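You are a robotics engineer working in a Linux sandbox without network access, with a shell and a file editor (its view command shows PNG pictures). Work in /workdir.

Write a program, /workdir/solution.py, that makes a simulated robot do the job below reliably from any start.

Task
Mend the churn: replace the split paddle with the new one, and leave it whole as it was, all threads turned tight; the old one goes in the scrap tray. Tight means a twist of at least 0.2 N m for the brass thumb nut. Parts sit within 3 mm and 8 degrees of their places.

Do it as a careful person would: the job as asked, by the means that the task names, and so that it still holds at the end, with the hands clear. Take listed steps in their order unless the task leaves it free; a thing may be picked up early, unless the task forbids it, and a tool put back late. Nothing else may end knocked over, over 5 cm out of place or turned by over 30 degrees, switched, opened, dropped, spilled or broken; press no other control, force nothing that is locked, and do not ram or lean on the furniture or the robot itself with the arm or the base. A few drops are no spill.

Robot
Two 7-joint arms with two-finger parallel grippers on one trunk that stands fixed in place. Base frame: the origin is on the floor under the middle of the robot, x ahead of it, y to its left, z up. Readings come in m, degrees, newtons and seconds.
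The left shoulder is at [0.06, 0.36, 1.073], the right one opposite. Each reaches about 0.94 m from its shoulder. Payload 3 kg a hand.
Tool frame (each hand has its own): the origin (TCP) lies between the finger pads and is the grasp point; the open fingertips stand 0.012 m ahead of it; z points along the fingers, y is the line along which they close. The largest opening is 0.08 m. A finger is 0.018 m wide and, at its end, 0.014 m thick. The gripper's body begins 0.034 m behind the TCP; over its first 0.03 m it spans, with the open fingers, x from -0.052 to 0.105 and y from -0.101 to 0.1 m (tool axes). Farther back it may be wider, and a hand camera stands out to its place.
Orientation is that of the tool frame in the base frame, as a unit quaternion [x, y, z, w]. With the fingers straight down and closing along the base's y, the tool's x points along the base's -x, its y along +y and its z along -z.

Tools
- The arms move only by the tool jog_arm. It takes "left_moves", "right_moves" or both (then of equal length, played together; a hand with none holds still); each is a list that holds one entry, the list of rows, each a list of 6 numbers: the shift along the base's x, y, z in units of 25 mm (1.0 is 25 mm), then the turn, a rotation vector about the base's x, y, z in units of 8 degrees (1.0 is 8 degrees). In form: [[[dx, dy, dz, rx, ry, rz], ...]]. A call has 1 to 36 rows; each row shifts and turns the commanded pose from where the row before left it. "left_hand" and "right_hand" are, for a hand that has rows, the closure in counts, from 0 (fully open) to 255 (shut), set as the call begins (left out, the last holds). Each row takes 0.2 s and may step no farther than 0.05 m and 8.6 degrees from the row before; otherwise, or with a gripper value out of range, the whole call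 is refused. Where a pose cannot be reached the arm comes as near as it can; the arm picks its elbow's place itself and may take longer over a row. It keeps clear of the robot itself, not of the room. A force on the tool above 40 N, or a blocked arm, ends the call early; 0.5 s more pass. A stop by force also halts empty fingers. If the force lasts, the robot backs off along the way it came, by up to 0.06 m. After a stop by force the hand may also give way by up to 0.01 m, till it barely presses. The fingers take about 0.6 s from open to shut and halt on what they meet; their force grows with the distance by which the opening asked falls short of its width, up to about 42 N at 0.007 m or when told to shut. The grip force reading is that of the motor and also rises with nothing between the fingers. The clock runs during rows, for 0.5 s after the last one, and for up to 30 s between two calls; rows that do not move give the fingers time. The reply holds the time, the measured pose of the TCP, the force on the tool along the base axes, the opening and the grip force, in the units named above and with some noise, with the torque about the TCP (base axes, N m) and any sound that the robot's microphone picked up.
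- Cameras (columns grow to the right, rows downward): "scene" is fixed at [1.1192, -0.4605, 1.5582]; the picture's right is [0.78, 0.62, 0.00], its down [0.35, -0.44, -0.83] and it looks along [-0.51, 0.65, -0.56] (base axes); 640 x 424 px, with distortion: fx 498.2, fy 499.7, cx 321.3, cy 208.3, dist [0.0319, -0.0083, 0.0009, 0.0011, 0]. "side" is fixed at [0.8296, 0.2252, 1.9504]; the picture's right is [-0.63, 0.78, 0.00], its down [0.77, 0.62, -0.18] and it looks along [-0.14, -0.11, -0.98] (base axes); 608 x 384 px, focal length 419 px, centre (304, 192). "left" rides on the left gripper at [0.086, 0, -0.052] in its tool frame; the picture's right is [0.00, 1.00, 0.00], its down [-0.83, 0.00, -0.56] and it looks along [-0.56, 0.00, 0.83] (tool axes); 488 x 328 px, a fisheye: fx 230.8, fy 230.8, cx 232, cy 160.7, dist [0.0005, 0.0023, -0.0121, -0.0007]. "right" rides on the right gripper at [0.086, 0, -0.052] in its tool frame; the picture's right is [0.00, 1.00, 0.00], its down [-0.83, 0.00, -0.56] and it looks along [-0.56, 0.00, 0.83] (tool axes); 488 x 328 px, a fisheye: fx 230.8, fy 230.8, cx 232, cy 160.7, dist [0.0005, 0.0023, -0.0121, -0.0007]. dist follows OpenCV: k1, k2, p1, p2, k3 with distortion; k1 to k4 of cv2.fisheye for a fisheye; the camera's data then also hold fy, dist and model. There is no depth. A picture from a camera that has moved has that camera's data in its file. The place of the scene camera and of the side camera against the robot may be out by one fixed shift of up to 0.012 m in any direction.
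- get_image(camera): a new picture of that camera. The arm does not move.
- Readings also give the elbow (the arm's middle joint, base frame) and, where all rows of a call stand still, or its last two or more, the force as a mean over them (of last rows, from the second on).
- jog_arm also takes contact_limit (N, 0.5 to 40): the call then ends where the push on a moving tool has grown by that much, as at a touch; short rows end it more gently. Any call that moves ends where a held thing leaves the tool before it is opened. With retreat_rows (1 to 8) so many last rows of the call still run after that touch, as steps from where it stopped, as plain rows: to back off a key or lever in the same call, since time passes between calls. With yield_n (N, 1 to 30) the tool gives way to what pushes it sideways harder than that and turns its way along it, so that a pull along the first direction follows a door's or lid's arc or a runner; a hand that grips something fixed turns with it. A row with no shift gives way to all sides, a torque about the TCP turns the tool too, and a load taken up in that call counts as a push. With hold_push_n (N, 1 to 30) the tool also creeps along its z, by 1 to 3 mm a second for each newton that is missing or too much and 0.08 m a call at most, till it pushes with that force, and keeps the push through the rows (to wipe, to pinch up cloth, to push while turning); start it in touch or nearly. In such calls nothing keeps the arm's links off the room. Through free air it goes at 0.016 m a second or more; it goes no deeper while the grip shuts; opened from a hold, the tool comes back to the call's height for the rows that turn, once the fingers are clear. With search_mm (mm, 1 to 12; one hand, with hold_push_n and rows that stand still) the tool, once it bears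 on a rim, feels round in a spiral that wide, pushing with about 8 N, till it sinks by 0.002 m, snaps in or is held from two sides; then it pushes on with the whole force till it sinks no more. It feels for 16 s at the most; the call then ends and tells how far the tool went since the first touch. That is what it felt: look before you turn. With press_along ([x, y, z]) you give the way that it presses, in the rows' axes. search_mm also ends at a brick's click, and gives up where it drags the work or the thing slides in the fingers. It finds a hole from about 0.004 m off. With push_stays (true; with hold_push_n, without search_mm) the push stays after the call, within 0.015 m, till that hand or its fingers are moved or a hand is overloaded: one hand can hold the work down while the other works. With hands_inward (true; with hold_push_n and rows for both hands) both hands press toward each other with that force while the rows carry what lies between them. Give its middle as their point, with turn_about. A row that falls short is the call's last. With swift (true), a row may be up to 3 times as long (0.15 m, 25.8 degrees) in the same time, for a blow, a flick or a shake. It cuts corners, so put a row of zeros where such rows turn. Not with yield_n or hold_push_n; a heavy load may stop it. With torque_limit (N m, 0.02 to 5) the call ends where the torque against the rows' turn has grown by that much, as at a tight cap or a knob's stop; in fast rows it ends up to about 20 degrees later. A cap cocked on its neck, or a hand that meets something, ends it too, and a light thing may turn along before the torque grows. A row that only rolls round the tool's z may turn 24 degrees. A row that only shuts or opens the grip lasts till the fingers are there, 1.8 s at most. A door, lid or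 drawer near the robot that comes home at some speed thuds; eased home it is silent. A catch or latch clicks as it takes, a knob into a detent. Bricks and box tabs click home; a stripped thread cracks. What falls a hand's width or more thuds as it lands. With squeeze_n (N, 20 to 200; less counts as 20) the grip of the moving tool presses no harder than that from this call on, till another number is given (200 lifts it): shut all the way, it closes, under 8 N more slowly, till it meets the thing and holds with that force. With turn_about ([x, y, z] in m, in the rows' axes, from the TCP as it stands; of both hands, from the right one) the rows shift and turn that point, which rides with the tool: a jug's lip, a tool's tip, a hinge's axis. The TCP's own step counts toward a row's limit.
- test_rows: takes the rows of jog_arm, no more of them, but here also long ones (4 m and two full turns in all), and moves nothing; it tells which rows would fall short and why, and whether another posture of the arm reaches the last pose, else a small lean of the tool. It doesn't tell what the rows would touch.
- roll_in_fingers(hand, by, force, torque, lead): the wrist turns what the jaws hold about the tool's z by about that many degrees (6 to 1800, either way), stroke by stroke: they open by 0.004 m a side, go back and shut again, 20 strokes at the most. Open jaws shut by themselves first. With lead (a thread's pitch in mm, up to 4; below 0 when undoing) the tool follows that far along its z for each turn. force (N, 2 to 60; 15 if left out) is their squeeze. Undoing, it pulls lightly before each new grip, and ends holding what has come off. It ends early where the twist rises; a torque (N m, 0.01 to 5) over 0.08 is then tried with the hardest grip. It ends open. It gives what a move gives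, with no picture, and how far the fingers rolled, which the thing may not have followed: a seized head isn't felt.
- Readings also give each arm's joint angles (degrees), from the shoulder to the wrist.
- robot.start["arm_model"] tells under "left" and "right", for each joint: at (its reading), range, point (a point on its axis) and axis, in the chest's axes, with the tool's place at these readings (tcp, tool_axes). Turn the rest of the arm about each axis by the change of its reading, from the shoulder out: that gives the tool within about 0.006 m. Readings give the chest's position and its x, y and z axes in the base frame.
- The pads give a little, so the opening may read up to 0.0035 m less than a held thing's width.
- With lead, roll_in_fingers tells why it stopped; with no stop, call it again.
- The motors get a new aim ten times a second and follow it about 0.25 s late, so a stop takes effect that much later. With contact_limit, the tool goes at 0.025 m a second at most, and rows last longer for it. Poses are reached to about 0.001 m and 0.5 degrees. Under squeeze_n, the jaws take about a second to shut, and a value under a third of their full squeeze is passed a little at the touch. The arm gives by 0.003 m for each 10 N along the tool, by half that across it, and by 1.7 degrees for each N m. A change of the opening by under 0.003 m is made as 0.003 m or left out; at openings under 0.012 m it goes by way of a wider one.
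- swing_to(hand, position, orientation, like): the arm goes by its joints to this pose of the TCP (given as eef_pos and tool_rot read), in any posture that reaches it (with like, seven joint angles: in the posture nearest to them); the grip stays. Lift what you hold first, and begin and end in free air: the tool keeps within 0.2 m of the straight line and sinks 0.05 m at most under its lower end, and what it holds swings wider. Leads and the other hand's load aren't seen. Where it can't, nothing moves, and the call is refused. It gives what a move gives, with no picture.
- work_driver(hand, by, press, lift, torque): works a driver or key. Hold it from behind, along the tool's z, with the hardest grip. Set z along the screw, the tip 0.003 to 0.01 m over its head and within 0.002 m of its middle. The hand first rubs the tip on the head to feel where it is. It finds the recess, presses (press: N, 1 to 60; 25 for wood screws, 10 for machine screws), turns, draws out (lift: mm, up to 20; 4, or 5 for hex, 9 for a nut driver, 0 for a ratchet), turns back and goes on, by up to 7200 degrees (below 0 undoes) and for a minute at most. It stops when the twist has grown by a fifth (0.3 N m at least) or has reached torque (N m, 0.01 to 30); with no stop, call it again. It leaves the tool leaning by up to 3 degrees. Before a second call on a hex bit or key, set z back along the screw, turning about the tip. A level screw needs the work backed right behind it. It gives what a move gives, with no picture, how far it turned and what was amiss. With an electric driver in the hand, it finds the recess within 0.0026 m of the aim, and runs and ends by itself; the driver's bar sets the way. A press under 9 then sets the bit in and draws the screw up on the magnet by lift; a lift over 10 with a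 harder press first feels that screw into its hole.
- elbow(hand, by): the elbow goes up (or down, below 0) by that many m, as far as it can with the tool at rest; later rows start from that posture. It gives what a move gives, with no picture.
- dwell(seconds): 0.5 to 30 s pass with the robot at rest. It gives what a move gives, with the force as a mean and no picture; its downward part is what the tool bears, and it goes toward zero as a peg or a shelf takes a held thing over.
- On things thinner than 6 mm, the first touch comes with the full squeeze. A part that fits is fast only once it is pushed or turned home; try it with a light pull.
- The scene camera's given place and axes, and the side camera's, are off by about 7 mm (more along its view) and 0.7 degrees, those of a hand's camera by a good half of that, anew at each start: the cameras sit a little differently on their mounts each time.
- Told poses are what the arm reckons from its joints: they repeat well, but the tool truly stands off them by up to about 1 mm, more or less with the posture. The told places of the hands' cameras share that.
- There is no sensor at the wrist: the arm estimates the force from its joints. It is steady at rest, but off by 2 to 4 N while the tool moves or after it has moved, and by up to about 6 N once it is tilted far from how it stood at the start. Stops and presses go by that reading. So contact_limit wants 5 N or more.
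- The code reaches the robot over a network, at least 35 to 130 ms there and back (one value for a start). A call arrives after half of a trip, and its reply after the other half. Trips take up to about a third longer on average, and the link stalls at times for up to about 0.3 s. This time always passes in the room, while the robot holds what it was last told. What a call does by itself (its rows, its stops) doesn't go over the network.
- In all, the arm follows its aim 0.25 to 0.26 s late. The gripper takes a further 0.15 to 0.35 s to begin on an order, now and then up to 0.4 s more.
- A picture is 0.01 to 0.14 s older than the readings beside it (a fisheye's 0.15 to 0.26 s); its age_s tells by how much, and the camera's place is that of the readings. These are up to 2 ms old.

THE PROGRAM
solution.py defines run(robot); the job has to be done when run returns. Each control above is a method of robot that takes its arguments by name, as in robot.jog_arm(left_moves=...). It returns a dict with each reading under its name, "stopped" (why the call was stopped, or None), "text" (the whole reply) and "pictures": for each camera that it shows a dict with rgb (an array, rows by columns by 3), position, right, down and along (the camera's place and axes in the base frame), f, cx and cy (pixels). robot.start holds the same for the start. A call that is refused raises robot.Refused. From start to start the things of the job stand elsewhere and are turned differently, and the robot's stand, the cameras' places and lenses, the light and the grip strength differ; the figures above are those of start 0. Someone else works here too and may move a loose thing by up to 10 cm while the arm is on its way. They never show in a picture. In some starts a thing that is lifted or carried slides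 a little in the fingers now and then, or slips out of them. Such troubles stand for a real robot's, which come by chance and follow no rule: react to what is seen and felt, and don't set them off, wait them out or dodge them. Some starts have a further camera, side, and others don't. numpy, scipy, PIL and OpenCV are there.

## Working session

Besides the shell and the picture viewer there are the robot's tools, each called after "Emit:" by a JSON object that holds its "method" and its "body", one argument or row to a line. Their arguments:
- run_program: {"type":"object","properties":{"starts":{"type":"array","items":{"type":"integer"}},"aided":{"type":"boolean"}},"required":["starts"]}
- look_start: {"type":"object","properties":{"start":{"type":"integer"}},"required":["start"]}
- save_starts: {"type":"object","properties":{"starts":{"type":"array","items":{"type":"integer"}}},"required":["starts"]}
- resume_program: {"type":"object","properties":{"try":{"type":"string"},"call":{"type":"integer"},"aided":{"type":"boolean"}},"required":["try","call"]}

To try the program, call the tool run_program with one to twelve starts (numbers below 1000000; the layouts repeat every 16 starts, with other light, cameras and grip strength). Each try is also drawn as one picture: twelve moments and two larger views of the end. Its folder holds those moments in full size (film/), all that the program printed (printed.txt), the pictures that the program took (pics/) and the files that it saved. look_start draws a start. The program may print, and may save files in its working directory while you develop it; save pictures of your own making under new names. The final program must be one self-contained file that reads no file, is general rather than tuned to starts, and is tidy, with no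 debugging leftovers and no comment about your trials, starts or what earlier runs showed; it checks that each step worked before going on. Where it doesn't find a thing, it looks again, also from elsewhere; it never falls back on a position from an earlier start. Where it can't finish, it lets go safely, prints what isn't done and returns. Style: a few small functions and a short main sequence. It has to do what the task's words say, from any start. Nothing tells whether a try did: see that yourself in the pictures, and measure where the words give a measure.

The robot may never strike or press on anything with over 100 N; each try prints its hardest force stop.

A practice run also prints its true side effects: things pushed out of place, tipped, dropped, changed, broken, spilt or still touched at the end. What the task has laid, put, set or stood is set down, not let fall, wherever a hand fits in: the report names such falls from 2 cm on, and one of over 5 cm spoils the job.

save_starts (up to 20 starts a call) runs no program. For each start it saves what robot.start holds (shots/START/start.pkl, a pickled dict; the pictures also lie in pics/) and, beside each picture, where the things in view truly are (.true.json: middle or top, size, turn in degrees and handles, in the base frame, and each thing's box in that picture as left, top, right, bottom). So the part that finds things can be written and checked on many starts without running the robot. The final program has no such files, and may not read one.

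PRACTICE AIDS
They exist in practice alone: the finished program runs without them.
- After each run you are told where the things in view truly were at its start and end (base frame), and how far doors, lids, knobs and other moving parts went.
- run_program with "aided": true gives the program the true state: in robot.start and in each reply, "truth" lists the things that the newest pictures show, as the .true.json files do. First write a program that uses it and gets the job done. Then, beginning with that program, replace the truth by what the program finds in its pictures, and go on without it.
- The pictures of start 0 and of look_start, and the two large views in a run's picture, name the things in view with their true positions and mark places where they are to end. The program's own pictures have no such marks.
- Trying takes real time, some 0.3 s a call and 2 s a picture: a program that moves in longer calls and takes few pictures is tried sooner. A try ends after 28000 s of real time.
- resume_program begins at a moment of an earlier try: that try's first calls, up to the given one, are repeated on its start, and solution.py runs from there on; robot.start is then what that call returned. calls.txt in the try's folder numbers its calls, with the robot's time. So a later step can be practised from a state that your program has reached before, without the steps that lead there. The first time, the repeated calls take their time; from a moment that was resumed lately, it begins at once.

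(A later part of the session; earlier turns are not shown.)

View /workdir/view/z.png

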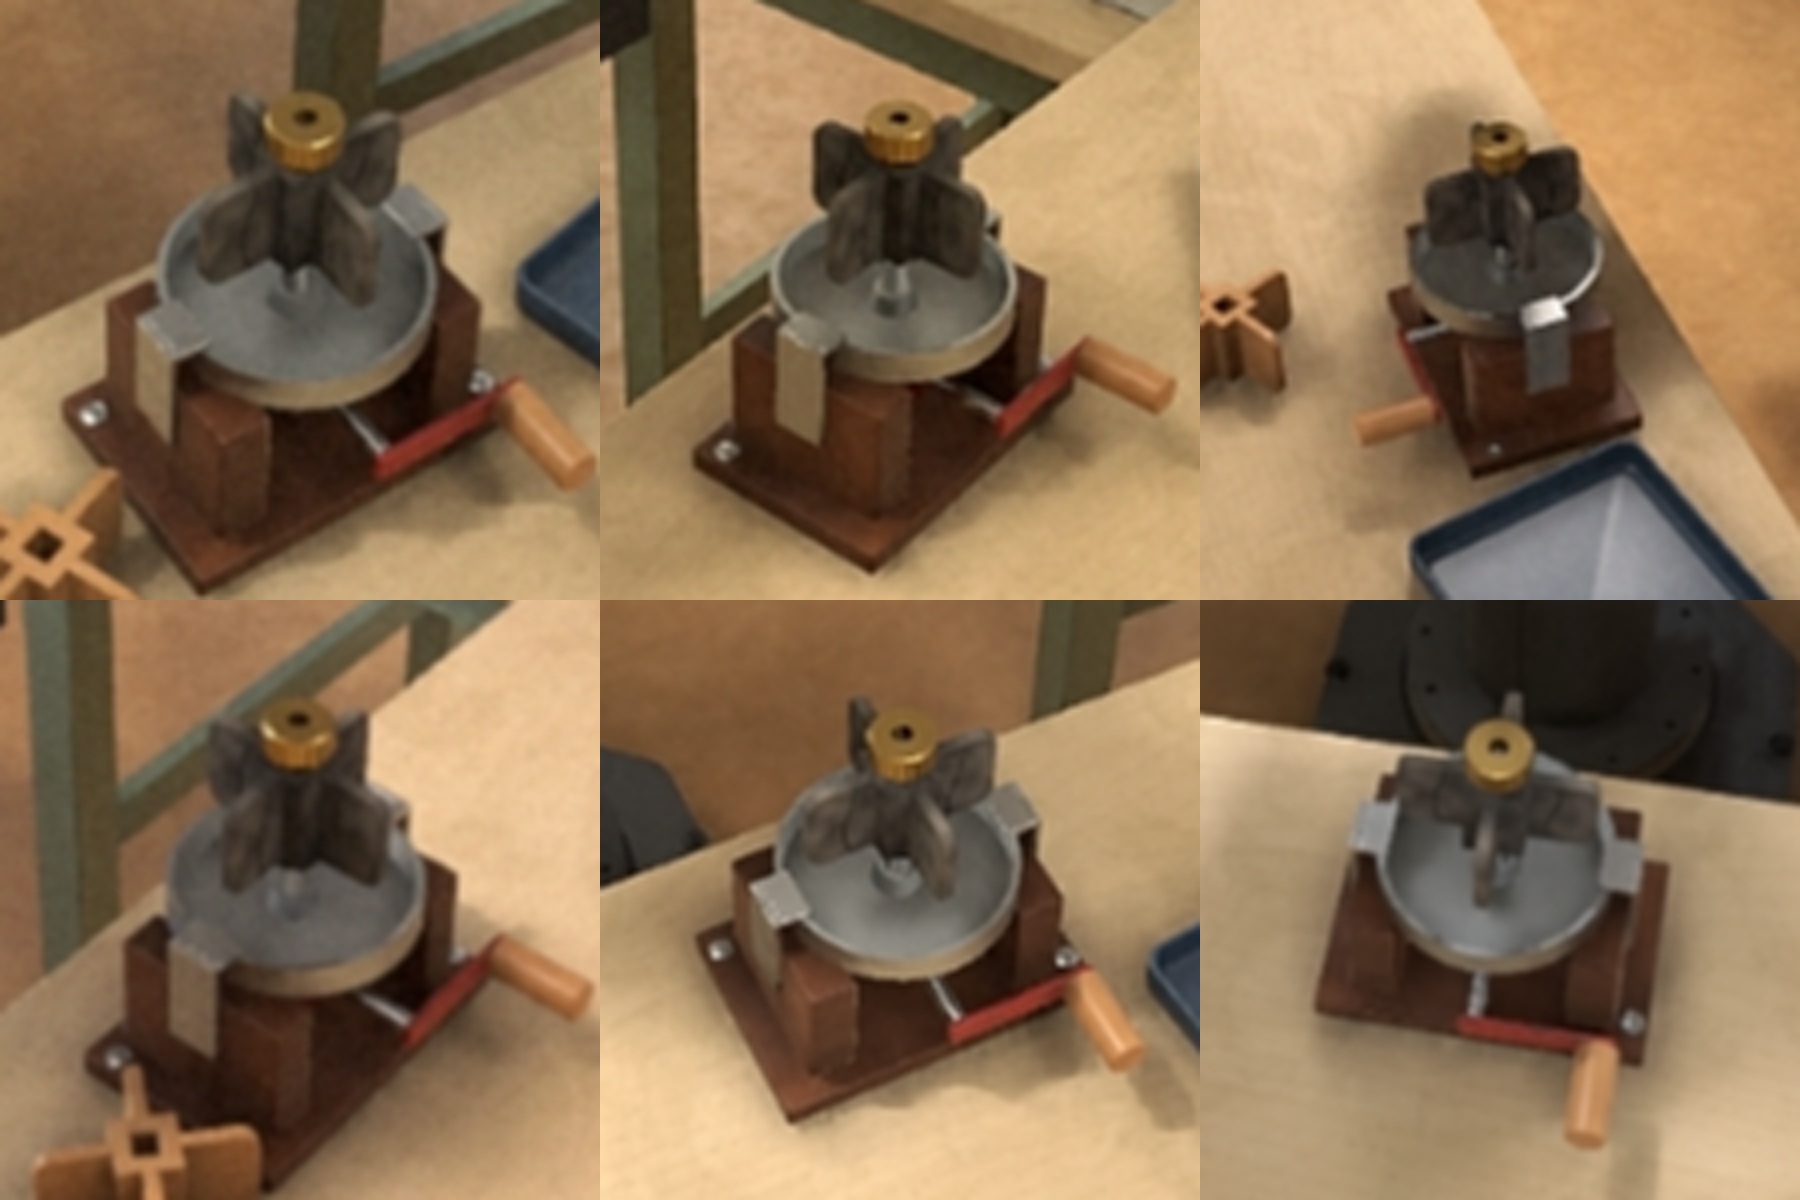

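```bash
cd /workdir; cat > dev/base.py <<'E'
import numpy as np, cv2, pickle, json
from scipy.spatial.transform import Rotation as Rot
np.set_printoptions(precision=4, suppress=True, linewidth=160)
def down(yaw=0.0, lean=0.0):
    """tool down; camera side toward -x at yaw 0; lean>0 points the fingers away from the camera side"""
    return Rot.from_euler('z', yaw, degrees=True)*Rot.from_euler('y', 180-lean, degrees=True)
class Arm:
    def __init__(s, robot, side):
        s.r, s.side = robot, side
        s.take(robot.start)
    def take(s, rep):
        s.rep=rep
        s.p=np.array(rep[s.side+'_eef_pos']); s.R=Rot.from_quat(rep[s.side+'_tool_rot'])
        s.f=np.array(rep[s.side+'_force']); s.t=np.array(rep[s.side+'_ft_torque']); s.w=rep[s.side+'_gripper_width']
        s.q=rep[s.side+'_joint angles']
        return rep
    def show(s, tag=''):
        print(tag, 't',s.rep['time'], s.p, 'rv',(s.R*down().inv()).as_rotvec(degrees=True).round(2), 'F',s.f,'T',s.t,'w',s.w,'gf',s.rep[s.side+'_gripper_force'],'stop',s.rep['stopped'])
    def jog(s, rows, hand=None, **kw):
        a={s.side+'_moves':[np.asarray(rows,float).tolist()]}
        if hand is not None: a[s.side+'_hand']=int(hand)
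        return s.take(s.r.jog_arm(**a, **kw))
    def go(s, p=None, R=None, step=0.03, hand=None, rest=0, **kw):
        p=s.p if p is None else np.array(p); R=s.R if R is None else R
        d=p-s.p; rv=(R*s.R.inv()).as_rotvec(degrees=True)
        n=int(max(1,np.ceil(np.linalg.norm(d)/step),np.ceil(np.linalg.norm(rv)/8)))
        rows=[np.r_[d/n/0.025, rv/n/8]]*n+[np.zeros(6)]*rest
        for i in range(0,len(rows),36):
            rep=s.jog(rows[i:i+36],hand,**kw)
            if rep['stopped']: break
        return rep
    def pic(s,name=None,cam=None):
        rep=s.r.get_image(camera=cam or s.side)
        p=rep['pictures'][cam or s.side]
        if name: pickle.dump((p,s.p,s.R.as_quat(),s.w),open(name+'.pkl','wb'))
        return p
def truth(rep,name):
    t=rep['truth']
    if isinstance(t,dict): t=t.get('things',t)
    for x in t:
        if x['name']==name: return x
E
cat > dev/e1.py <<'E'
def run(robot):
    print(robot.start['truth'])
    L=Arm(robot,'left'); Rr=Arm(robot,'right')
    nut=np.array([0.73,0.05,1.017]); new=np.array([0.77,-0.102,0.882])
    rep=Rr.go(new+[0,0,0.25],down(0)); print(rep['text']); print(rep.keys(), rep['pictures'].keys())
    Rr.go(new+[0,0,0.06],down(0),rest=2); Rr.show('new'); Rr.pic('n0')
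    Rr.go(new+[0.06,0,0.06],down(0),rest=2); Rr.show('new'); Rr.pic('n1')
    Rr.go(new+[0.0,0,0.05],down(-47),rest=2); Rr.show('new'); Rr.pic('n2')
    Rr.go(new+[0.0,0,0.25],down(0))
    Rr.go([0.5,-0.35,1.25],down(0))
    L.go(nut+[0,0,0.2],down(0)); L.show()
    L.go(nut+[0,0,0.04],down(0),rest=2); L.show('nut'); L.pic('c0')
    L.go(nut+[0.0,0,0.04],down(-45),rest=2); L.show('nut'); L.pic('c1')
    L.go(nut+[0.0,0,0.04],down(45),rest=2); L.show('nut'); L.pic('c2')
    L.go(nut+[0.0,0,0.10],down(0)); 
    L.go(nut+[-0.02,0,0.06],down(0,30),rest=2); L.show('nut'); L.pic('c3')
    L.go(nut+[-0.05,0,0.04],down(0,45),rest=2); L.show('nut'); L.pic('c4')
    print(robot.test_rows(left_moves=[[[8,-8,0,0,0,0]]]))
E
cat dev/base.py dev/e1.py > solution.py
```

```text
(no output)
```

Emit:
{"method": "run_program", "body": {
  "starts": [0],
  "aided": true
}}

```text
start 0: the program ran to its end; ended at 33 s after 22 calls; force stops 0; side effects: none; picture: runs/002_start0/film.png
truly, at the start (base frame, m): new paddle middle [0.77, -0.102, 0.882], turned -137.0 degrees; brass thumb nut middle [0.73, 0.05, 1.017], turned -90.0 degrees; split paddle middle [0.73, 0.05, 0.986], turned -90.0 degrees; scrap tray top [0.826, 0.339, 0.864], turned -118.0 degrees
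truly, at the end (base frame, m): new paddle middle [0.77, -0.102, 0.882], turned -137.0 degrees; brass thumb nut middle [0.73, 0.05, 1.017], turned -90.0 degrees; split paddle middle [0.73, 0.05, 0.986], turned -90.0 degrees; scrap tray top [0.826, 0.339, 0.864], turned -118.0 degrees; scrap tray middle [0.826, 0.339, 0.871], turned -118.0 degrees; keeper tray middle [0.835, 0.27, 0.723], slid to 0.0001 (shut 0.0, open 0.27); ripening tomato tray middle [0.835, -0.17, 0.723], slid to 0.0 (shut 0.0, open 0.27)
truly, parts that move: ripening tomato tray slides from 0 (shut) to 270 (open) mm: 0 at the start, 0 to 0 on the way, 0 at the end; winter lemon tray slides from 0 (shut) to 270 (open) mm: 0 at the start, 0 to 0 on the way, 0 at the end; keeper tray slides from 0 (shut) to 270 (open) mm: 0.1 at the start, 0.1 to 0.1 on the way, 0.1 at the end; early quince tray slides from 0 (shut) to 270 (open) mm: 0 at the start, 0 to 0 on the way, 0 at the end; produce scale pan slides from -1 (shut) to 14 (open) mm: 0 at the start, 0 to 0 on the way, 0 at the end
t_keys([])
new t 5.0 [ 0.7695 -0.1023  0.9428] rv [-0.11  0.   -0.  ] F [ 0.  -1.8  1.6] T [ 0.19  0.02 -0.01] w 0.08 gf 0.0 stop None
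new t 6.5 [ 0.8213 -0.1023  0.942 ] rv [0.23 0.   0.  ] F [ 1.  -1.   1.4] T [ 0.09  0.12 -0.03] w 0.08 gf 0.1 stop None
new t 8.9 [ 0.7701 -0.1015  0.9312] rv [ -0.12   0.24 -47.13] F [ 0.2 -0.9  0.2] T [ 0.13  0.11 -0.03] w 0.08 gf 0.0 stop None
 t 18.7 [0.7101 0.0657 1.2204] rv [-0.11  0.   -0.11] F [-0.6  0.9  0. ] T [-0.11 -0.1  -0.04] w 0.08 gf 0.0 stop None
nut t 21.2 [0.7297 0.0506 1.0576] rv [-0.11  0.   -0.11] F [ 0.2 -0.9  0. ] T [ 0.11  0.09 -0.13] w 0.08 gf 0.0 stop None
nut t 23.6 [0.7295 0.0491 1.057 ] rv [  0.     0.   -44.77] F [-0.3  0.6 -0.3] T [-0.03 -0.05  0.04] w 0.08 gf 0.1 stop None
nut t 27.1 [0.7293 0.0506 1.0573] rv [-0.    0.12 44.92] F [-0.4 -0.6  1.1] T [-0.03  0.02 -0.04] w 0.08 gf 0.0 stop None
nut t 30.9 [0.7096 0.0495 1.0773] rv [  0.23 -30.02   0.  ] F [ 1.3 -3.1  1.2] T [0.28 0.31 0.12] w 0.08 gf 0.0 stop None
nut t 32.5 [0.6807 0.0499 1.0568] rv [  0.12 -44.92  -0.12] F [ 2.9 -3.6  1.8] T [0.36 0.29 0.13] w 0.08 gf 0.0 stop None
{'stopped': None, 'text': 'left hand would fall short: row 1 (row 1: the arm is stretched; short by 0.06 m and 0.0 degrees; no clear posture reaches the last pose from here)', 'left hand would fall short': 'row 1 (row 1: the arm is stretched; short by 0.06 m and 0.0 degrees; no clear posture reaches the last pose from here)', 'truth': [{'name': 'new paddle', 'centre': [0.77, -0.102, 0.882], 'size': [0.086, 0.086, 0.044], 'yaw': -137.0, 'tilt': 0, 'foot_top_z': [0.86, 0.904]}, {'name': 'brass thumb nut', 'centre': [0.73, 0.05, 1.017], 'size': [0.028, 0.028, 0.018], 'yaw': -90.0, 'tilt': 0, 'foot_top_z': [1.008, 1.026]}, {'name': 'split paddle', 'centre': [0.73, 0.05, 0.986], 'size': [0.086, 0.086, 0.044], 'yaw': -90.0, 'tilt': 0, 'foot_top_z': [0.964, 1.008]}, {'name': 'scrap tray', 'top': [0.826, 0.339, 0.864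], 'size': [0.148, 0.128], 'yaw': -118.0}, {'name': 'scrap tray', 'centre': [0.826, 0.339, 0.871], 'size': [0.16, 0.14, 0.022], 'yaw': -118.0, 'tilt': 0, 'foot_top_z': [0.86, 0.882]}, {'name': 'keeper tray', 'centre': [0.835, 0.27, 0.723], 'handles': [[0.637, 0.27, 0.734]], 'moves': 'slides', 'axis': [-1.0, 0.0, 0.0], 'now': 0.0001, 'shut_open': [0.0, 0.27]}, {'name': 'ripening tomato tray', 'centre': [0.835, -0.17, 0.723], 'handles': [[0.637, -0.17, 0.734]], 'moves': 'slides', 'axis': [-1.0, 0.0, 0.0], 'now': 0.0, 'shut_open': [0.0, 0.27]}], 'pictures': {}}
```

```bash
cd /workdir; ls -R runs/002_start0 | head -60; cat runs/002_start0/calls.txt | head -30; head -30 runs/002_start0/printed.txt | cut -c1-400
```

```text
runs/002_start0:
c0.pkl
c1.pkl
c2.pkl
c3.pkl
c4.pkl
calls.txt
film
film.png
n0.pkl
n1.pkl
n2.pkl
pics
printed.txt
solution.py

runs/002_start0/film:
00_0s.png
01_5s.png
02_5s.png
03_11s.png
04_11s.png
05_19s.png
06_19s.png
07_27s.png
08_27s.png
09_32s.png
10_32s.png
11_33s.png

runs/002_start0/pics:
000_left.json
000_left.png
000_right.json
000_right.png
000_scene.json
000_scene.png
000_side.json
000_side.png
004_right.json
004_right.png
006_right.json
006_right.png
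008_right.json
008_right.png
015_left.json
015_left.png
017_left.json
017_left.png
020_left.json
020_left.png
023_left.json
023_left.png
026_left.json
026_left.png
1 2.6 s jog_arm
2 5.0 s jog_arm
3 5.2 s get_image
4 6.5 s jog_arm
5 6.6 s get_image
6 8.9 s jog_arm
7 9.0 s get_image
8 11.2 s jog_arm
9 15.2 s jog_arm
10 18.7 s jog_arm
11 21.2 s jog_arm
12 21.4 s get_image
13 23.6 s jog_arm
14 23.7 s get_image
15 27.1 s jog_arm
16 27.3 s get_image
17 29.1 s jog_arm
18 30.9 s jog_arm
19 31.1 s get_image
20 32.5 s jog_arm
21 32.6 s get_image
22 32.7 s test_rows
[{'name': 'new paddle', 'centre': [0.77, -0.102, 0.882], 'size': [0.086, 0.086, 0.044], 'yaw': -137.0, 'tilt': 0, 'foot_top_z': [0.86, 0.904]}, {'name': 'brass thumb nut', 'centre': [0.73, 0.05, 1.017], 'size': [0.028, 0.028, 0.018], 'yaw': -90.0, 'tilt': 0, 'foot_top_z': [1.008, 1.026]}, {'name': 'split paddle', 'centre': [0.73, 0.05, 0.986], 'size': [0.086, 0.086, 0.044], 'yaw': -90.0, 'tilt': 0
time: 2.6
left_eef_pos: [0.4394, 0.2804, 1.2783]
left_tool_rot: [0.001, 1.0, 0.0, 0.001]
left_force: [0.1, 0.6, 1.0]
left_ft_torque: [-0.03, 0.02, 0.07]
left_gripper_width: 0.08
left_gripper_force: 0.0
left_joint angles: [3.7, -29.3, 5.8, 117.1, 2.9, 92.0, 8.8]
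left_elbow: [-0.0241, 0.3572, 1.3889]
right_eef_pos: [0.7706, -0.1017, 1.1315]
right_tool_rot: [0.0, 1.0, -0.001, 0.0]
right_force: [0.1, -2.8, -0.3]
right_ft_torque: [0.27, -0.02, -0.05]
right_gripper_width: 0.08
right_gripper_force: 0.0
right_joint angles: [18.8, 51.1, 3.6, 31.6, -2.9, 97.4, 20.6]
right_elbow: [0.3402, -0.2591, 1.2071]
right joints allow a turn about the tool's z of: [100.0, -230.0]
chest position: [0.0003, 0.0, 1.0731]
chest axes: [[1.0, 0.0001, -0.0002], [-0.0001, 1.0, -0.0001], [0.0002, 0.0001, 1.0]]
dict_keys(['stopped', 'text', 'time', 'left_eef_pos', 'left_tool_rot', 'left_force', 'left_ft_torque', 'left_gripper_width', 'left_gripper_force', 'left_joint angles', 'left_elbow', 'right_eef_pos', 'right_tool_rot', 'right_force', 'right_ft_torque', 'right_gripper_width', 'right_gripper_force', 'right_joint angles', 'right_elbow', "right joints allow a turn about the tool's z of", 'chest position
new t 5.0 [ 0.7695 -0.1023  0.9428] rv [-0.11  0.   -0.  ] F [ 0.  -1.8  1.6] T [ 0.19  0.02 -0.01] w 0.08 gf 0.0 stop None
new t 6.5 [ 0.8213 -0.1023  0.942 ] rv [0.23 0.   0.  ] F [ 1.  -1.   1.4] T [ 0.09  0.12 -0.03] w 0.08 gf 0.1 stop None
new t 8.9 [ 0.7701 -0.1015  0.9312] rv [ -0.12   0.24 -47.13] F [ 0.2 -0.9  0.2] T [ 0.13  0.11 -0.03] w 0.08 gf 0.0 stop None
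 t 18.7 [0.7101 0.0657 1.2204] rv [-0.11  0.   -0.11] F [-0.6  0.9  0. ] T [-0.11 -0.1  -0.04] w 0.08 gf 0.0 stop None
nut t 21.2 [0.7297 0.0506 1.0576] rv [-0.11  0.   -0.11] F [ 0.2 -0.9  0. ] T [ 0.11  0.09 -0.13] w 0.08 gf 0.0 stop None
nut t 23.6 [0.7295 0.0491 1.057 ] rv [  0.     0.   -44.77] F [-0.3  0.6 -0.3] T [-0.03 -0.05  0.04] w 0.08 gf 0.1 stop None
nut t 27.1 [0.7293 0.0506 1.0573] rv [-0.    0.12 44.92] F [-0.4 -0.6  1.1] T [-0.03  0.02 -0.04] w 0.08 gf 0.0 stop None
nut t 30.9 [0.7096 0.0495 1.0773] rv [  0.23 -30.02   0.  ] F [ 1.3 -3.1  1.2] T [0.28 0.31 0.12] w 0.08 gf 0.0 stop None
```

```bash
cd /workdir; cat > dev/sheet.py <<'E'
import sys,cv2,numpy as np
# sheet.py out cols scale x0 y0 x1 y1 files...
out,cols,sc=sys.argv[1],int(sys.argv[2]),float(sys.argv[3]); x0,y0,x1,y1=map(int,sys.argv[4:8])
ims=[]
for f in sys.argv[8:]:
    im=cv2.imread(f)[y0:y1,x0:x1]
    im=cv2.resize(im,None,fx=sc,fy=sc,interpolation=cv2.INTER_CUBIC if sc>1 else cv2.INTER_AREA)
    cv2.putText(im,f.split('/')[-1][:-4],(4,16),0,0.5,(0,255,0),1); ims.append(im)
H=max(i.shape[0] for i in ims);W=max(i.shape[1] for i in ims)
ims=[cv2.copyMakeBorder(i,0,H-i.shape[0],0,W-i.shape[1],0) for i in ims]
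while len(ims)%cols: ims.append(np.zeros_like(ims[0]))
cv2.imwrite(out,np.vstack([np.hstack(ims[i:i+cols]) for i in range(0,len(ims),cols)]))
E
python3 dev/sheet.py view/a.png 3 2.2 100 40 370 300 runs/002_start0/pics/0{04,08}_right.png runs/002_start0/pics/0{15,17,23,26}_left.png
```

```text
(no output)
```

View /workdir/view/a.png

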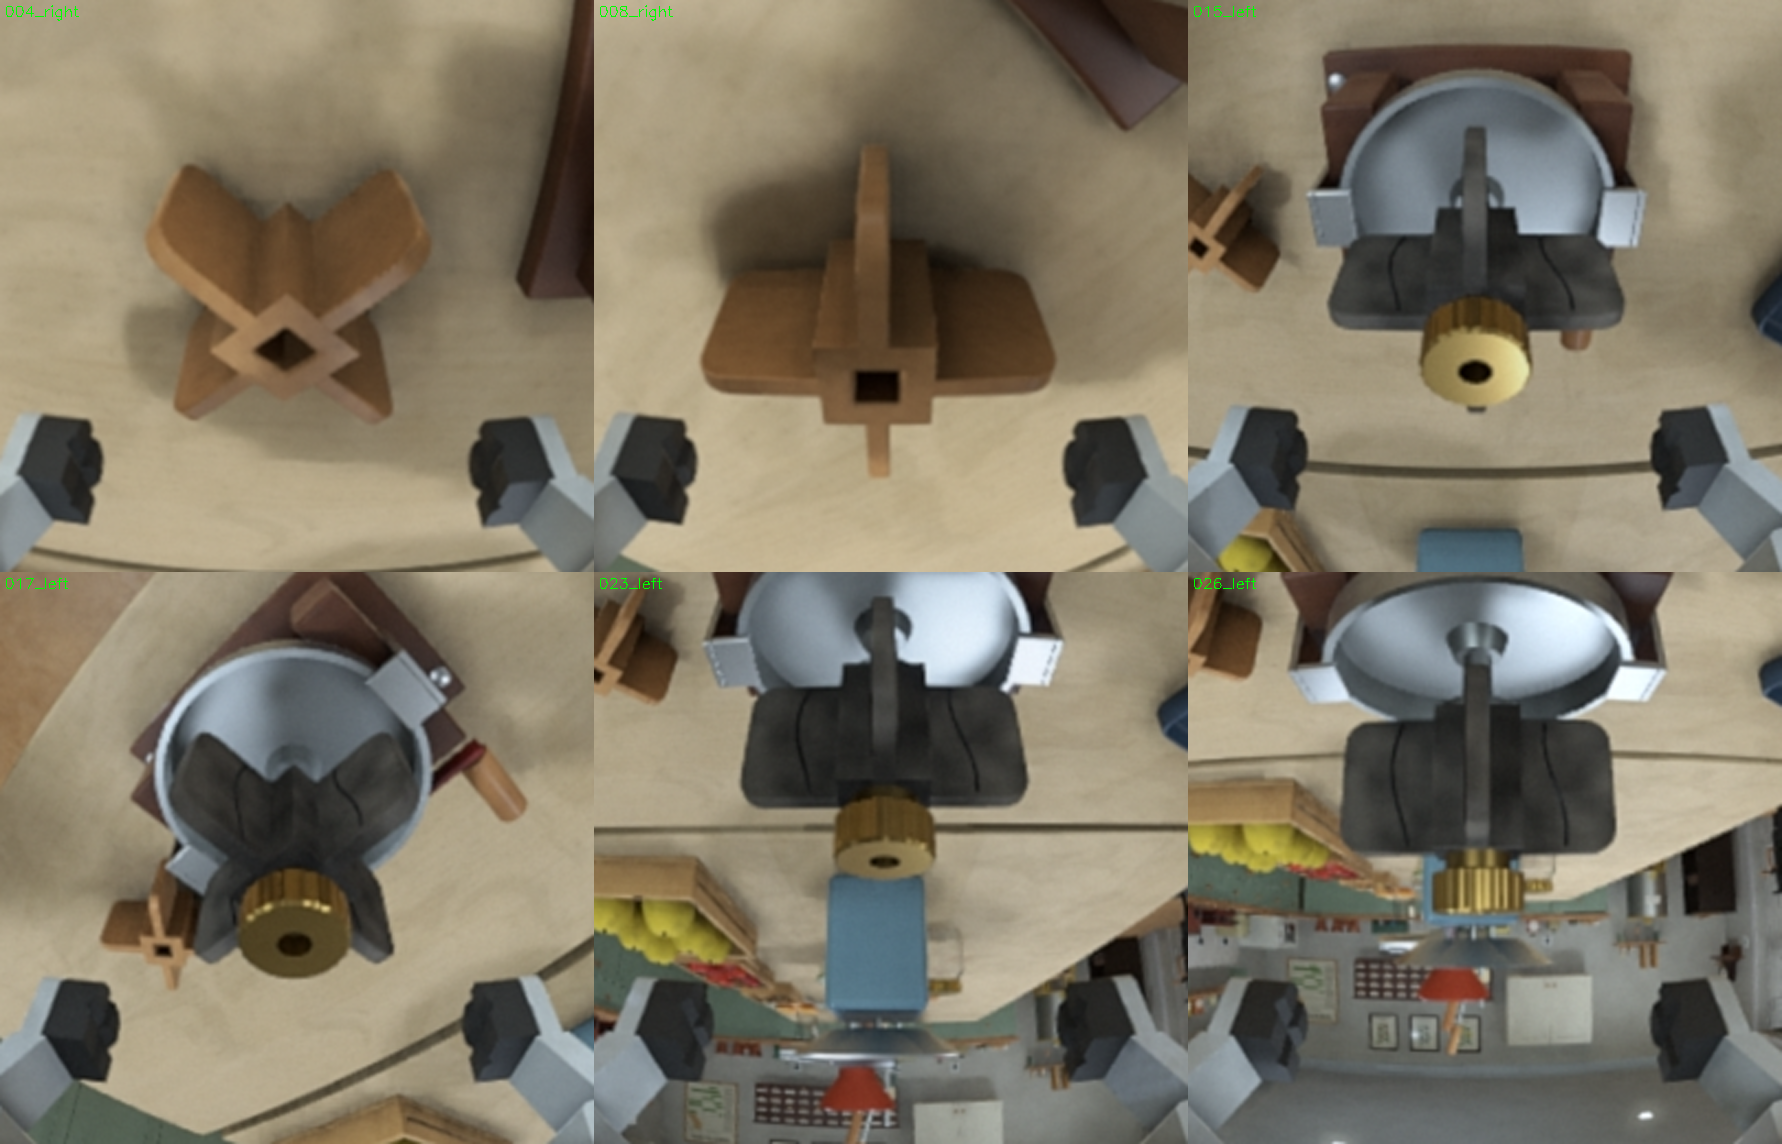

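```bash
cd /workdir; cat > dev/e2.py <<'E'
def extra(rep):
    print('\n'.join(l for l in rep['text'].split('\n') if not l.startswith(('right_','chest','left_','time'))))
def run(robot):
    L=Arm(robot,'left'); Rr=Arm(robot,'right')
    nut=np.array([0.73,0.05,1.017])
    Rr.go([0.5,-0.35,1.25],down(0))
    L.go(nut+[0,0,0.1],down(0),hand=110); L.show()
    L.go(nut+[0,0,0.03],down(0),rest=2); L.show('nut')
    L.go(nut+[0,0,0.006],down(0),rest=2,step=0.005); L.show('nut'); L.pic('a0')
    L.go(hand=255,rest=4,squeeze_n=30); L.show('grip'); L.pic('a1')
    for i in range(6):
        rep=L.take(robot.roll_in_fingers(hand='left',by=-360,force=30,lead=-1.25)); L.show('roll'); extra(rep)
        L.pic(); print(truth(robot.get_image(camera='left'),'brass thumb nut'))
        if L.w<0.03: break
E
cat dev/base.py dev/e2.py > solution.py
```

```text
(no output)
```

Emit:
{"method": "run_program", "body": {
  "starts": [0],
  "aided": true
}}

```text
start 0: the program ran to its end; ended at 226 s after 25 calls; force stops 0; side effects: none; picture: runs/003_start0/film.png
truly, at the start (base frame, m): new paddle middle [0.77, -0.102, 0.882], turned -137.0 degrees; brass thumb nut middle [0.73, 0.05, 1.017], turned -90.0 degrees; split paddle middle [0.73, 0.05, 0.986], turned -90.0 degrees; scrap tray top [0.826, 0.339, 0.864], turned -118.0 degrees
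truly, at the end (base frame, m): new paddle middle [0.77, -0.102, 0.882], turned -137.0 degrees; brass thumb nut middle [0.73, 0.05, 1.024], turned -104.0 degrees; split paddle middle [0.73, 0.05, 0.986], turned -90.0 degrees; scrap tray top [0.826, 0.339, 0.864], turned -118.0 degrees; scrap tray middle [0.826, 0.339, 0.871], turned -118.0 degrees; keeper tray middle [0.835, 0.27, 0.723], slid to 0.0001 (shut 0.0, open 0.27); ripening tomato tray middle [0.835, -0.17, 0.723], slid to 0.0 (shut 0.0, open 0.27)
truly, parts that move: keeper tray slides from 0 (shut) to 270 (open) mm: 0.1 at the start, 0.1 to 0.1 on the way, 0.1 at the end; ripening tomato tray slides from 0 (shut) to 270 (open) mm: 0 at the start, 0 to 0 on the way, 0 at the end
 t 5.4 [0.7303 0.0484 1.1182] rv [ 0.    0.   -0.11] F [-0.8  0.9  0.7] T [-0.21 -0.09  0.01] w 0.046 gf 0.1 stop None
nut t 7.0 [0.7296 0.0513 1.0461] rv [-0.11  0.   -0.11] F [-0.2  0.2  0. ] T [ 0.05 -0.01  0.12] w 0.046 gf 0.0 stop None
nut t 9.1 [0.7305 0.0494 1.0231] rv [-0.    0.    0.46] F [ 0.2 -0.5  1.1] T [-0.06  0.1   0.05] w 0.046 gf 0.1 stop None
grip t 11.6 [0.7306 0.05   1.0229] rv [-0.    0.    0.46] F [-0.5  0.   2. ] T [0.02 0.07 0.04] w 0.0276 gf 25.5 stop None
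roll t 53.4 [0.7308 0.0497 1.0247] rv [-0.11  0.34 -0.34] F [0.9 0.3 0.4] T [-0.02  0.13  0.  ] w 0.0428 gf 0.0 stop None
fingers rolled: -360.0
strokes: 4
{'name': 'brass thumb nut', 'centre': [0.73, 0.05, 1.018], 'size': [0.028, 0.028, 0.018], 'yaw': -105.0, 'tilt': 0, 'foot_top_z': [1.009, 1.027]}
roll t 88.1 [0.7306 0.0497 1.0259] rv [-0.46  0.57 -0.11] F [-0.1 -0.5  0.9] T [-0.01  0.06 -0.04] w 0.0418 gf 0.1 stop None
fingers rolled: -360.0
strokes: 3
{'name': 'brass thumb nut', 'centre': [0.73, 0.05, 1.019], 'size': [0.028, 0.028, 0.018], 'yaw': -105.0, 'tilt': 0, 'foot_top_z': [1.01, 1.028]}
roll t 122.9 [0.7301 0.0499 1.0261] rv [-0.8   0.    0.34] F [-0.7 -0.5  0.3] T [ 0.06 -0.03  0.03] w 0.0419 gf 0.1 stop None
fingers rolled: -360.0
strokes: 3
{'name': 'brass thumb nut', 'centre': [0.73, 0.05, 1.021], 'size': [0.028, 0.028, 0.018], 'yaw': -104.0, 'tilt': 0, 'foot_top_z': [1.012, 1.03]}
roll t 157.2 [0.7306 0.0499 1.0271] rv [-0.8   0.11  0.46] F [ 0.6 -0.4  0.5] T [ 0.01  0.08 -0.04] w 0.0419 gf 0.0 stop None
fingers rolled: -360.0
strokes: 3
{'name': 'brass thumb nut', 'centre': [0.73, 0.05, 1.022], 'size': [0.028, 0.028, 0.018], 'yaw': -104.0, 'tilt': 0, 'foot_top_z': [1.013, 1.031]}
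roll t 191.6 [0.7306 0.0501 1.0286] rv [-0.92 -0.11  0.34] F [-0.3 -0.3  1. ] T [-0.07 -0.03 -0.03] w 0.0419 gf 0.1 stop None
fingers rolled: -360.0
strokes: 3
{'name': 'brass thumb nut', 'centre': [0.73, 0.05, 1.023], 'size': [0.028, 0.028, 0.018], 'yaw': -104.0, 'tilt': 0, 'foot_top_z': [1.014, 1.032]}
roll t 226.2 [0.7304 0.05   1.03  ] rv [-0.57 -0.23  0.34] F [-0.1 -0.9  0.6] T [ 0.08 -0.05 -0.02] w 0.0418 gf 0.0 stop None
fingers rolled: -360.0
strokes: 3
{'name': 'brass thumb nut', 'centre': [0.73, 0.05, 1.024], 'size': [0.028, 0.028, 0.018], 'yaw': -104.0, 'tilt': 0, 'foot_top_z': [1.015, 1.033]}
```

```bash
cd /workdir; tail -5 runs/003_start0/calls.txt; cat > dev/e3.py <<'E'
def extra(rep):
    print('\n'.join(l for l in rep['text'].split('\n') if not l.startswith(('right_','chest','left_','time'))))
def run(robot):
    L=Arm(robot,'left'); Rr=Arm(robot,'right')
    for i in range(6):
        rep=L.take(robot.roll_in_fingers(hand='left',by=-720,force=30,lead=-1.25)); L.show('roll'); extra(rep)
        print(truth(robot.get_image(camera='left'),'brass thumb nut'))
        if L.w<0.03: break
    L.pic('b0')
    L.go(L.p+[0,0,0.03],step=0.005,rest=2,contact_limit=10); L.show('up'); L.pic('b1')
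    print(truth(robot.get_image(camera='left'),'brass thumb nut'))
    L.go(L.p+[0,0,0.02],down(0),rest=2); L.show('up'); L.pic('b2')
    L.go(np.array([0.73,0.05,1.017])+[-0.03,0.0,0.05],down(0,30),rest=2); L.show('up'); L.pic('b3')
E
cat dev/base.py dev/e3.py > solution.py
```

```text
21 191.7 s get_image
22 191.8 s get_image
23 226.2 s roll_in_fingers
24 226.3 s get_image
25 226.4 s get_image
```

Emit:
{"method": "resume_program", "body": {
  "try": "003_start0",
  "call": 25,
  "aided": true
}}

```text
start 0: the program ran to its end; ended at 254 s after 10 calls; force stops 0; side effects: dasher nut is still touched; picture: runs/004_start0/film.png
truly, at the start (base frame, m): new paddle middle [0.77, -0.102, 0.882], turned -137.0 degrees; brass thumb nut middle [0.73, 0.05, 1.017], turned -90.0 degrees; split paddle middle [0.73, 0.05, 0.986], turned -90.0 degrees; scrap tray top [0.826, 0.339, 0.864], turned -118.0 degrees
truly, at the end (base frame, m): new paddle middle [0.77, -0.102, 0.882], turned -137.0 degrees; brass thumb nut middle [0.703, 0.05, 1.063], turned 77.0 degrees; split paddle middle [0.73, 0.05, 0.986], turned -90.0 degrees; scrap tray top [0.826, 0.339, 0.864], turned -118.0 degrees; scrap tray middle [0.826, 0.339, 0.871], turned -118.0 degrees; ripening tomato tray middle [0.835, -0.17, 0.723], slid to 0.0 (shut 0.0, open 0.27); keeper tray middle [0.835, 0.27, 0.723], slid to 0.0001 (shut 0.0, open 0.27)
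truly, parts that move: keeper tray slides from 0 (shut) to 270 (open) mm: 0.1 at the start, 0.1 to 0.1 on the way, 0.1 at the end; ripening tomato tray slides from 0 (shut) to 270 (open) mm: 0 at the start, 0 to 0 on the way, 0 at the end
roll t 245.4 [0.7298 0.0496 1.0353] rv [-0.62  0.25 80.83] F [-0.7  0.2 -1.5] T [ 0.1  -0.03 -0.12] w 0.0268 gf 25.7 stop it has come off its thread and is still held
fingers rolled: -260.0
strokes: 2
stopped: it has come off its thread and is still held
{'name': 'brass thumb nut', 'centre': [0.73, 0.05, 1.03], 'size': [0.028, 0.028, 0.018], 'yaw': 156.0, 'tilt': 1, 'foot_top_z': [1.021, 1.04]}
up t 248.1 [0.7298 0.0494 1.0654] rv [-0.62  0.25 80.83] F [-0.4  0.2 -0.2] T [ 0.04 -0.09 -0.06] w 0.0268 gf 25.4 stop None
{'name': 'brass thumb nut', 'centre': [0.73, 0.05, 1.06], 'size': [0.028, 0.028, 0.018], 'yaw': 156.0, 'tilt': 1, 'foot_top_z': [1.051, 1.07]}
up t 251.6 [0.7296 0.05   1.0847] rv [-0.11  0.11  0.34] F [ 0.1 -1.1  0.9] T [0.12 0.12 0.  ] w 0.0268 gf 25.4 stop None
up t 253.6 [0.7009 0.0496 1.0675] rv [  0.46 -30.02  -0.35] F [ 1.1 -2.5  0.9] T [0.35 0.19 0.05] w 0.0268 gf 24.6 stop None
```

```bash
cd /workdir; ls runs runs/004_start0 runs/004_start0/pics; cat runs/004_start0/calls.txt | tail -12; python3 dev/sheet.py view/a.png 2 3 100 60 370 290 $(ls runs/004_start0/pics/*_left.png | tail -5 | sed -n '1p;2p;4p;5p')
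```

```text
runs:
002_start0
003_start0
004_start0

runs/004_start0:
b0.pkl
b1.pkl
b2.pkl
b3.pkl
calls.txt
film
film.png
pics
printed.txt
solution.py

runs/004_start0/pics:
034_left.json
034_left.png
037_left.json
037_left.png
038_left.json
038_left.png
040_left.json
040_left.png
041_left.json
041_left.png
043_left.json
043_left.png
045_left.json
045_left.png
24 226.3 s get_image
25 226.4 s get_image
26 245.4 s roll_in_fingers
27 245.5 s get_image
28 245.7 s get_image
29 248.1 s jog_arm
30 248.2 s get_image
31 248.3 s get_image
32 251.6 s jog_arm
33 251.7 s get_image
34 253.6 s jog_arm
35 253.7 s get_image
```

View /workdir/view/a.png

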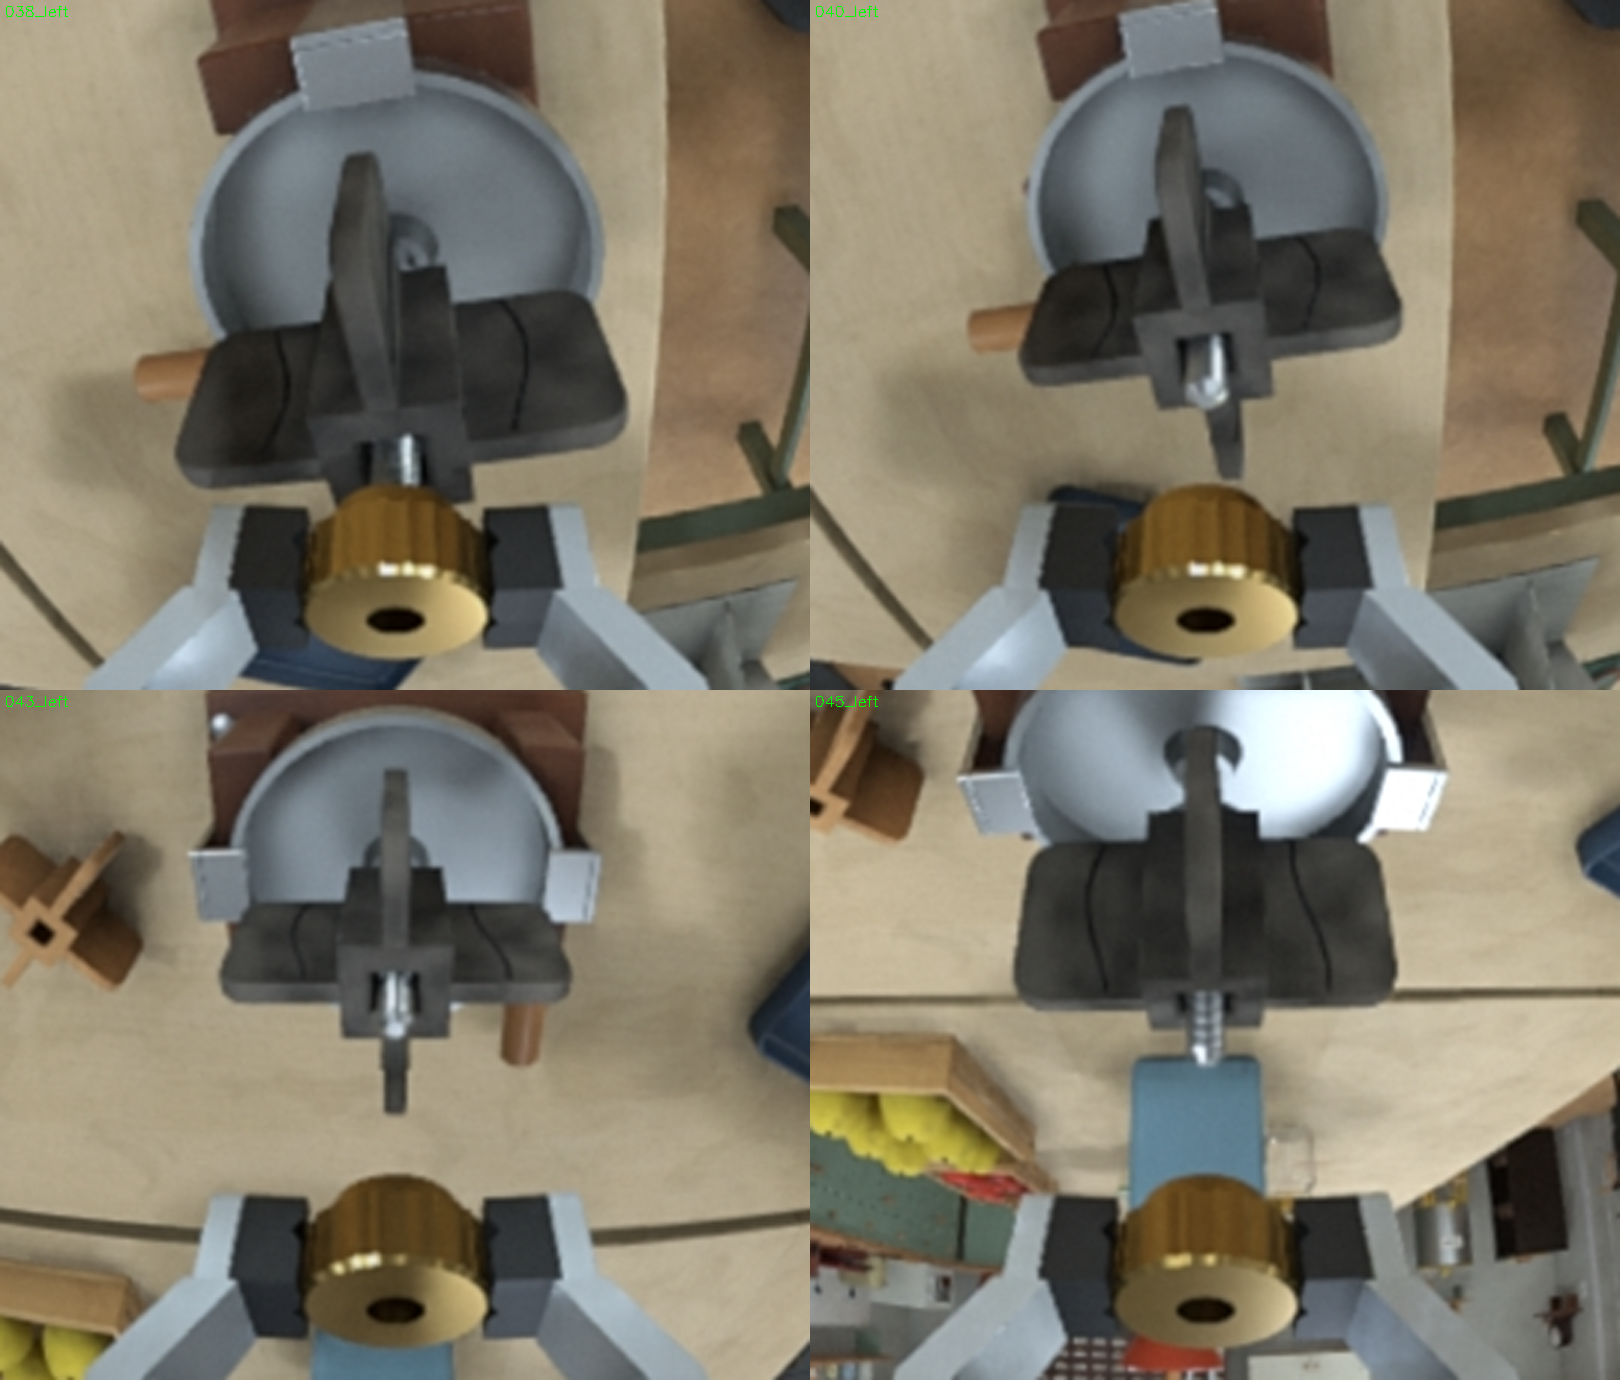

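```bash
cd /workdir; cat > dev/e4.py <<'E'
def extra(rep):
    print('\n'.join(l for l in rep['text'].split('\n') if not l.startswith(('right_','chest','left_','time'))))
def tr(robot,*names):
    rep=robot.get_image(camera='left')
    for n in names:
        t=truth(rep,n); print('   ',n,t and (t['centre'],t['yaw'],t['tilt']))
def run(robot):
    L=Arm(robot,'left'); Rr=Arm(robot,'right')
    L.go([0.73,0.05,1.1],down(0)); L.show('a')
    L.go([0.70,0.19,1.1],down(0)); L.show('a')
    L.go([0.70,0.19,0.92],down(0)); L.show('a')
    for i in range(3):
        L.jog([[0]*6]*2); L.show('zero')
    for i in range(4):
        L.jog([[0.02,0,0,0,0,0]]); L.show('+.5x')
    for i in range(4):
        L.jog([[-0.02,0,0,0,0,0]]); L.show('-.5x')
    for i in range(4):
        L.jog([[0,0.02,0,0,0,0]]); L.show('+.5y')
    for i in range(4):
        L.jog([[0,-0.02,0,0,0,0]]); L.show('-.5y')
    for i in range(4):
        L.go([0.70,0.19,0.885],down(0)); L.show('fine')
    rep=L.go([0.70,0.19,0.865],down(0),step=0.001,contact_limit=6); L.show('touch'); extra(rep)
    tr(robot,'brass thumb nut')
    L.go(hand=110,rest=4); L.show('open')
    L.go(L.p+[0,0,0.04],down(0)); L.pic('nut_table'); tr(robot,'brass thumb nut')
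    L.go(L.p+[0,0,0.16],down(0))
    c=np.array([0.73,0.05,1.008])
    L.go(c+[-0.029,0,0.05],down(0),hand=160); L.show()
    L.go(c+[-0.029,0,-0.012],down(0),step=0.01,rest=2); L.show(); L.pic('pre')
    L.go(hand=255,rest=4,squeeze_n=200); L.show('grip'); L.pic('grip')
    for i in range(7):
        L.go(L.p+[0,0,0.01],step=0.005,rest=2); L.show('lift')
    L.pic('lifted'); tr(robot,'split paddle')
    L.go(L.p+[0,0,0.03]); L.pic('lifted2')
E
cat dev/base.py dev/e4.py > solution.py
```

```text
(no output)
```

Emit:
{"method": "resume_program", "body": {
  "try": "004_start0",
  "call": 35,
  "aided": true
}}

```text
start 0: the program ran to its end; ended at 306 s after 49 calls; force stops 2, the hardest at 56 N; side effects: dasher split is still touched; picture: runs/005_start0/film.png
truly, at the start (base frame, m): new paddle middle [0.77, -0.102, 0.882], turned -137.0 degrees; brass thumb nut middle [0.73, 0.05, 1.017], turned -90.0 degrees; split paddle middle [0.73, 0.05, 0.986], turned -90.0 degrees; scrap tray top [0.826, 0.339, 0.864], turned -118.0 degrees
truly, at the end (base frame, m): 
truly, parts that move: keeper tray slides from 0 (shut) to 270 (open) mm: 0.1 at the start, 0.1 to 0.1 on the way, 0.1 at the end; ripening tomato tray slides from 0 (shut) to 270 (open) mm: 0 at the start, 0 to 0 on the way, 0 at the end; pippin tray slides from 0 (shut) to 270 (open) mm: 0 at the start, 0 to 0 on the way, 0 at the end; pearmain tray slides from 0 (shut) to 270 (open) mm: 0 at the start, 0 to 0 on the way, 0 at the end
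dings are from after the stop); the commanded pose is now the measured one
fine t 277.6 [0.7035 0.1854 0.9049] rv [-4.24 -2.52 -0.8 ] F [-5.9 -0.2 31.1] T [-2.7  -0.6  -0.71] w 0.0268 gf 25.3 stop None
fine t 278.5 [0.7044 0.1856 0.9048] rv [-4.36 -2.64 -1.38] F [-5.3  3.8  5.3] T [-0.74 -0.26 -0.34] w 0.0268 gf 26.1 stop stopped in row 1 (left hand): the force on the tool passed its limit at 50 N (the readings are from after the stop); the commanded pose is now the measured one
touch t 280.4 [0.7039 0.1857 0.9048] rv [-4.47 -2.29 -1.15] F [-1.2  0.9  1.7] T [-0.39 -0.14 -0.31] w 0.0268 gf 25.2 stop stopped in row 6 (left hand): the force on the tool changed by as much as was asked; the commanded pose now lies on the row's line, as far along as the tool got
left joints allow a turn about the tool's z of: [250.0, -130.0]
stops so far: 2, the hardest at 56 N
stopped in row 6 (left hand): the force on the tool changed by as much as was asked; the commanded pose now lies on the row's line, as far along as the tool got
    brass thumb nut ([0.704, 0.186, 0.9], 74.0, 5)
open t 282.7 [0.7043 0.1861 0.9053] rv [-3.9  -2.41 -1.26] F [-3.4  0.6  3.4] T [-0.44 -0.23 -0.43] w 0.0458 gf 0.1 stop None
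    brass thumb nut None
 t 288.0 [0.7015 0.0498 1.0575] rv [-0.46 -0.11 -0.23] F [-0.5  0.7 -0.4] T [-0.05  0.07 -0.06] w 0.0288 gf 0.1 stop None
 t 290.4 [0.7011 0.05   0.9959] rv [ 0.    0.23 -0.23] F [ 0.3 -0.1  1.4] T [-0.08  0.15 -0.03] w 0.0288 gf 0.0 stop None
grip t 292.6 [0.7011 0.0499 0.996 ] rv [ 0.    0.23 -0.23] F [0.4 0.  1.4] T [-0.07  0.17 -0.03] w 0.006 gf 42.2 stop None
lift t 294.3 [0.7007 0.0503 1.0058] rv [ 0.    0.23 -0.23] F [ 0.6 -0.1  0.3] T [-0.07  0.17 -0.1 ] w 0.006 gf 42.2 stop None
lift t 295.9 [0.7009 0.0502 1.0149] rv [ 0.    0.23 -0.23] F [-0.8 -0.7  0.1] T [ 0.03  0.01 -0.01] w 0.006 gf 41.9 stop None
lift t 297.6 [0.7009 0.0502 1.0256] rv [ 0.    0.23 -0.23] F [-0.2 -0.4 -1.1] T [0.05 0.01 0.  ] w 0.006 gf 41.9 stop None
lift t 299.2 [0.7008 0.0503 1.035 ] rv [ 0.    0.23 -0.23] F [ 0.6 -0.1 -1.2] T [-0.03  0.09 -0.02] w 0.006 gf 42.3 stop None
lift t 300.8 [0.7006 0.0504 1.0456] rv [ 0.    0.23 -0.23] F [-0.3  0.1 -0.7] T [-0.03 -0.08 -0.11] w 0.006 gf 42.2 stop None
lift t 302.4 [0.7007 0.0504 1.0555] rv [ 0.    0.23 -0.23] F [-0.5  0.5 -1.1] T [-0.11 -0.11 -0.2 ] w 0.006 gf 42.0 stop None
lift t 304.0 [0.7008 0.0506 1.0647] rv [ 0.    0.23 -0.23] F [-0.2  0.6 -1.7] T [-0.07 -0.01 -0.04] w 0.006 gf 41.5 stop None
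    split paddle None
```

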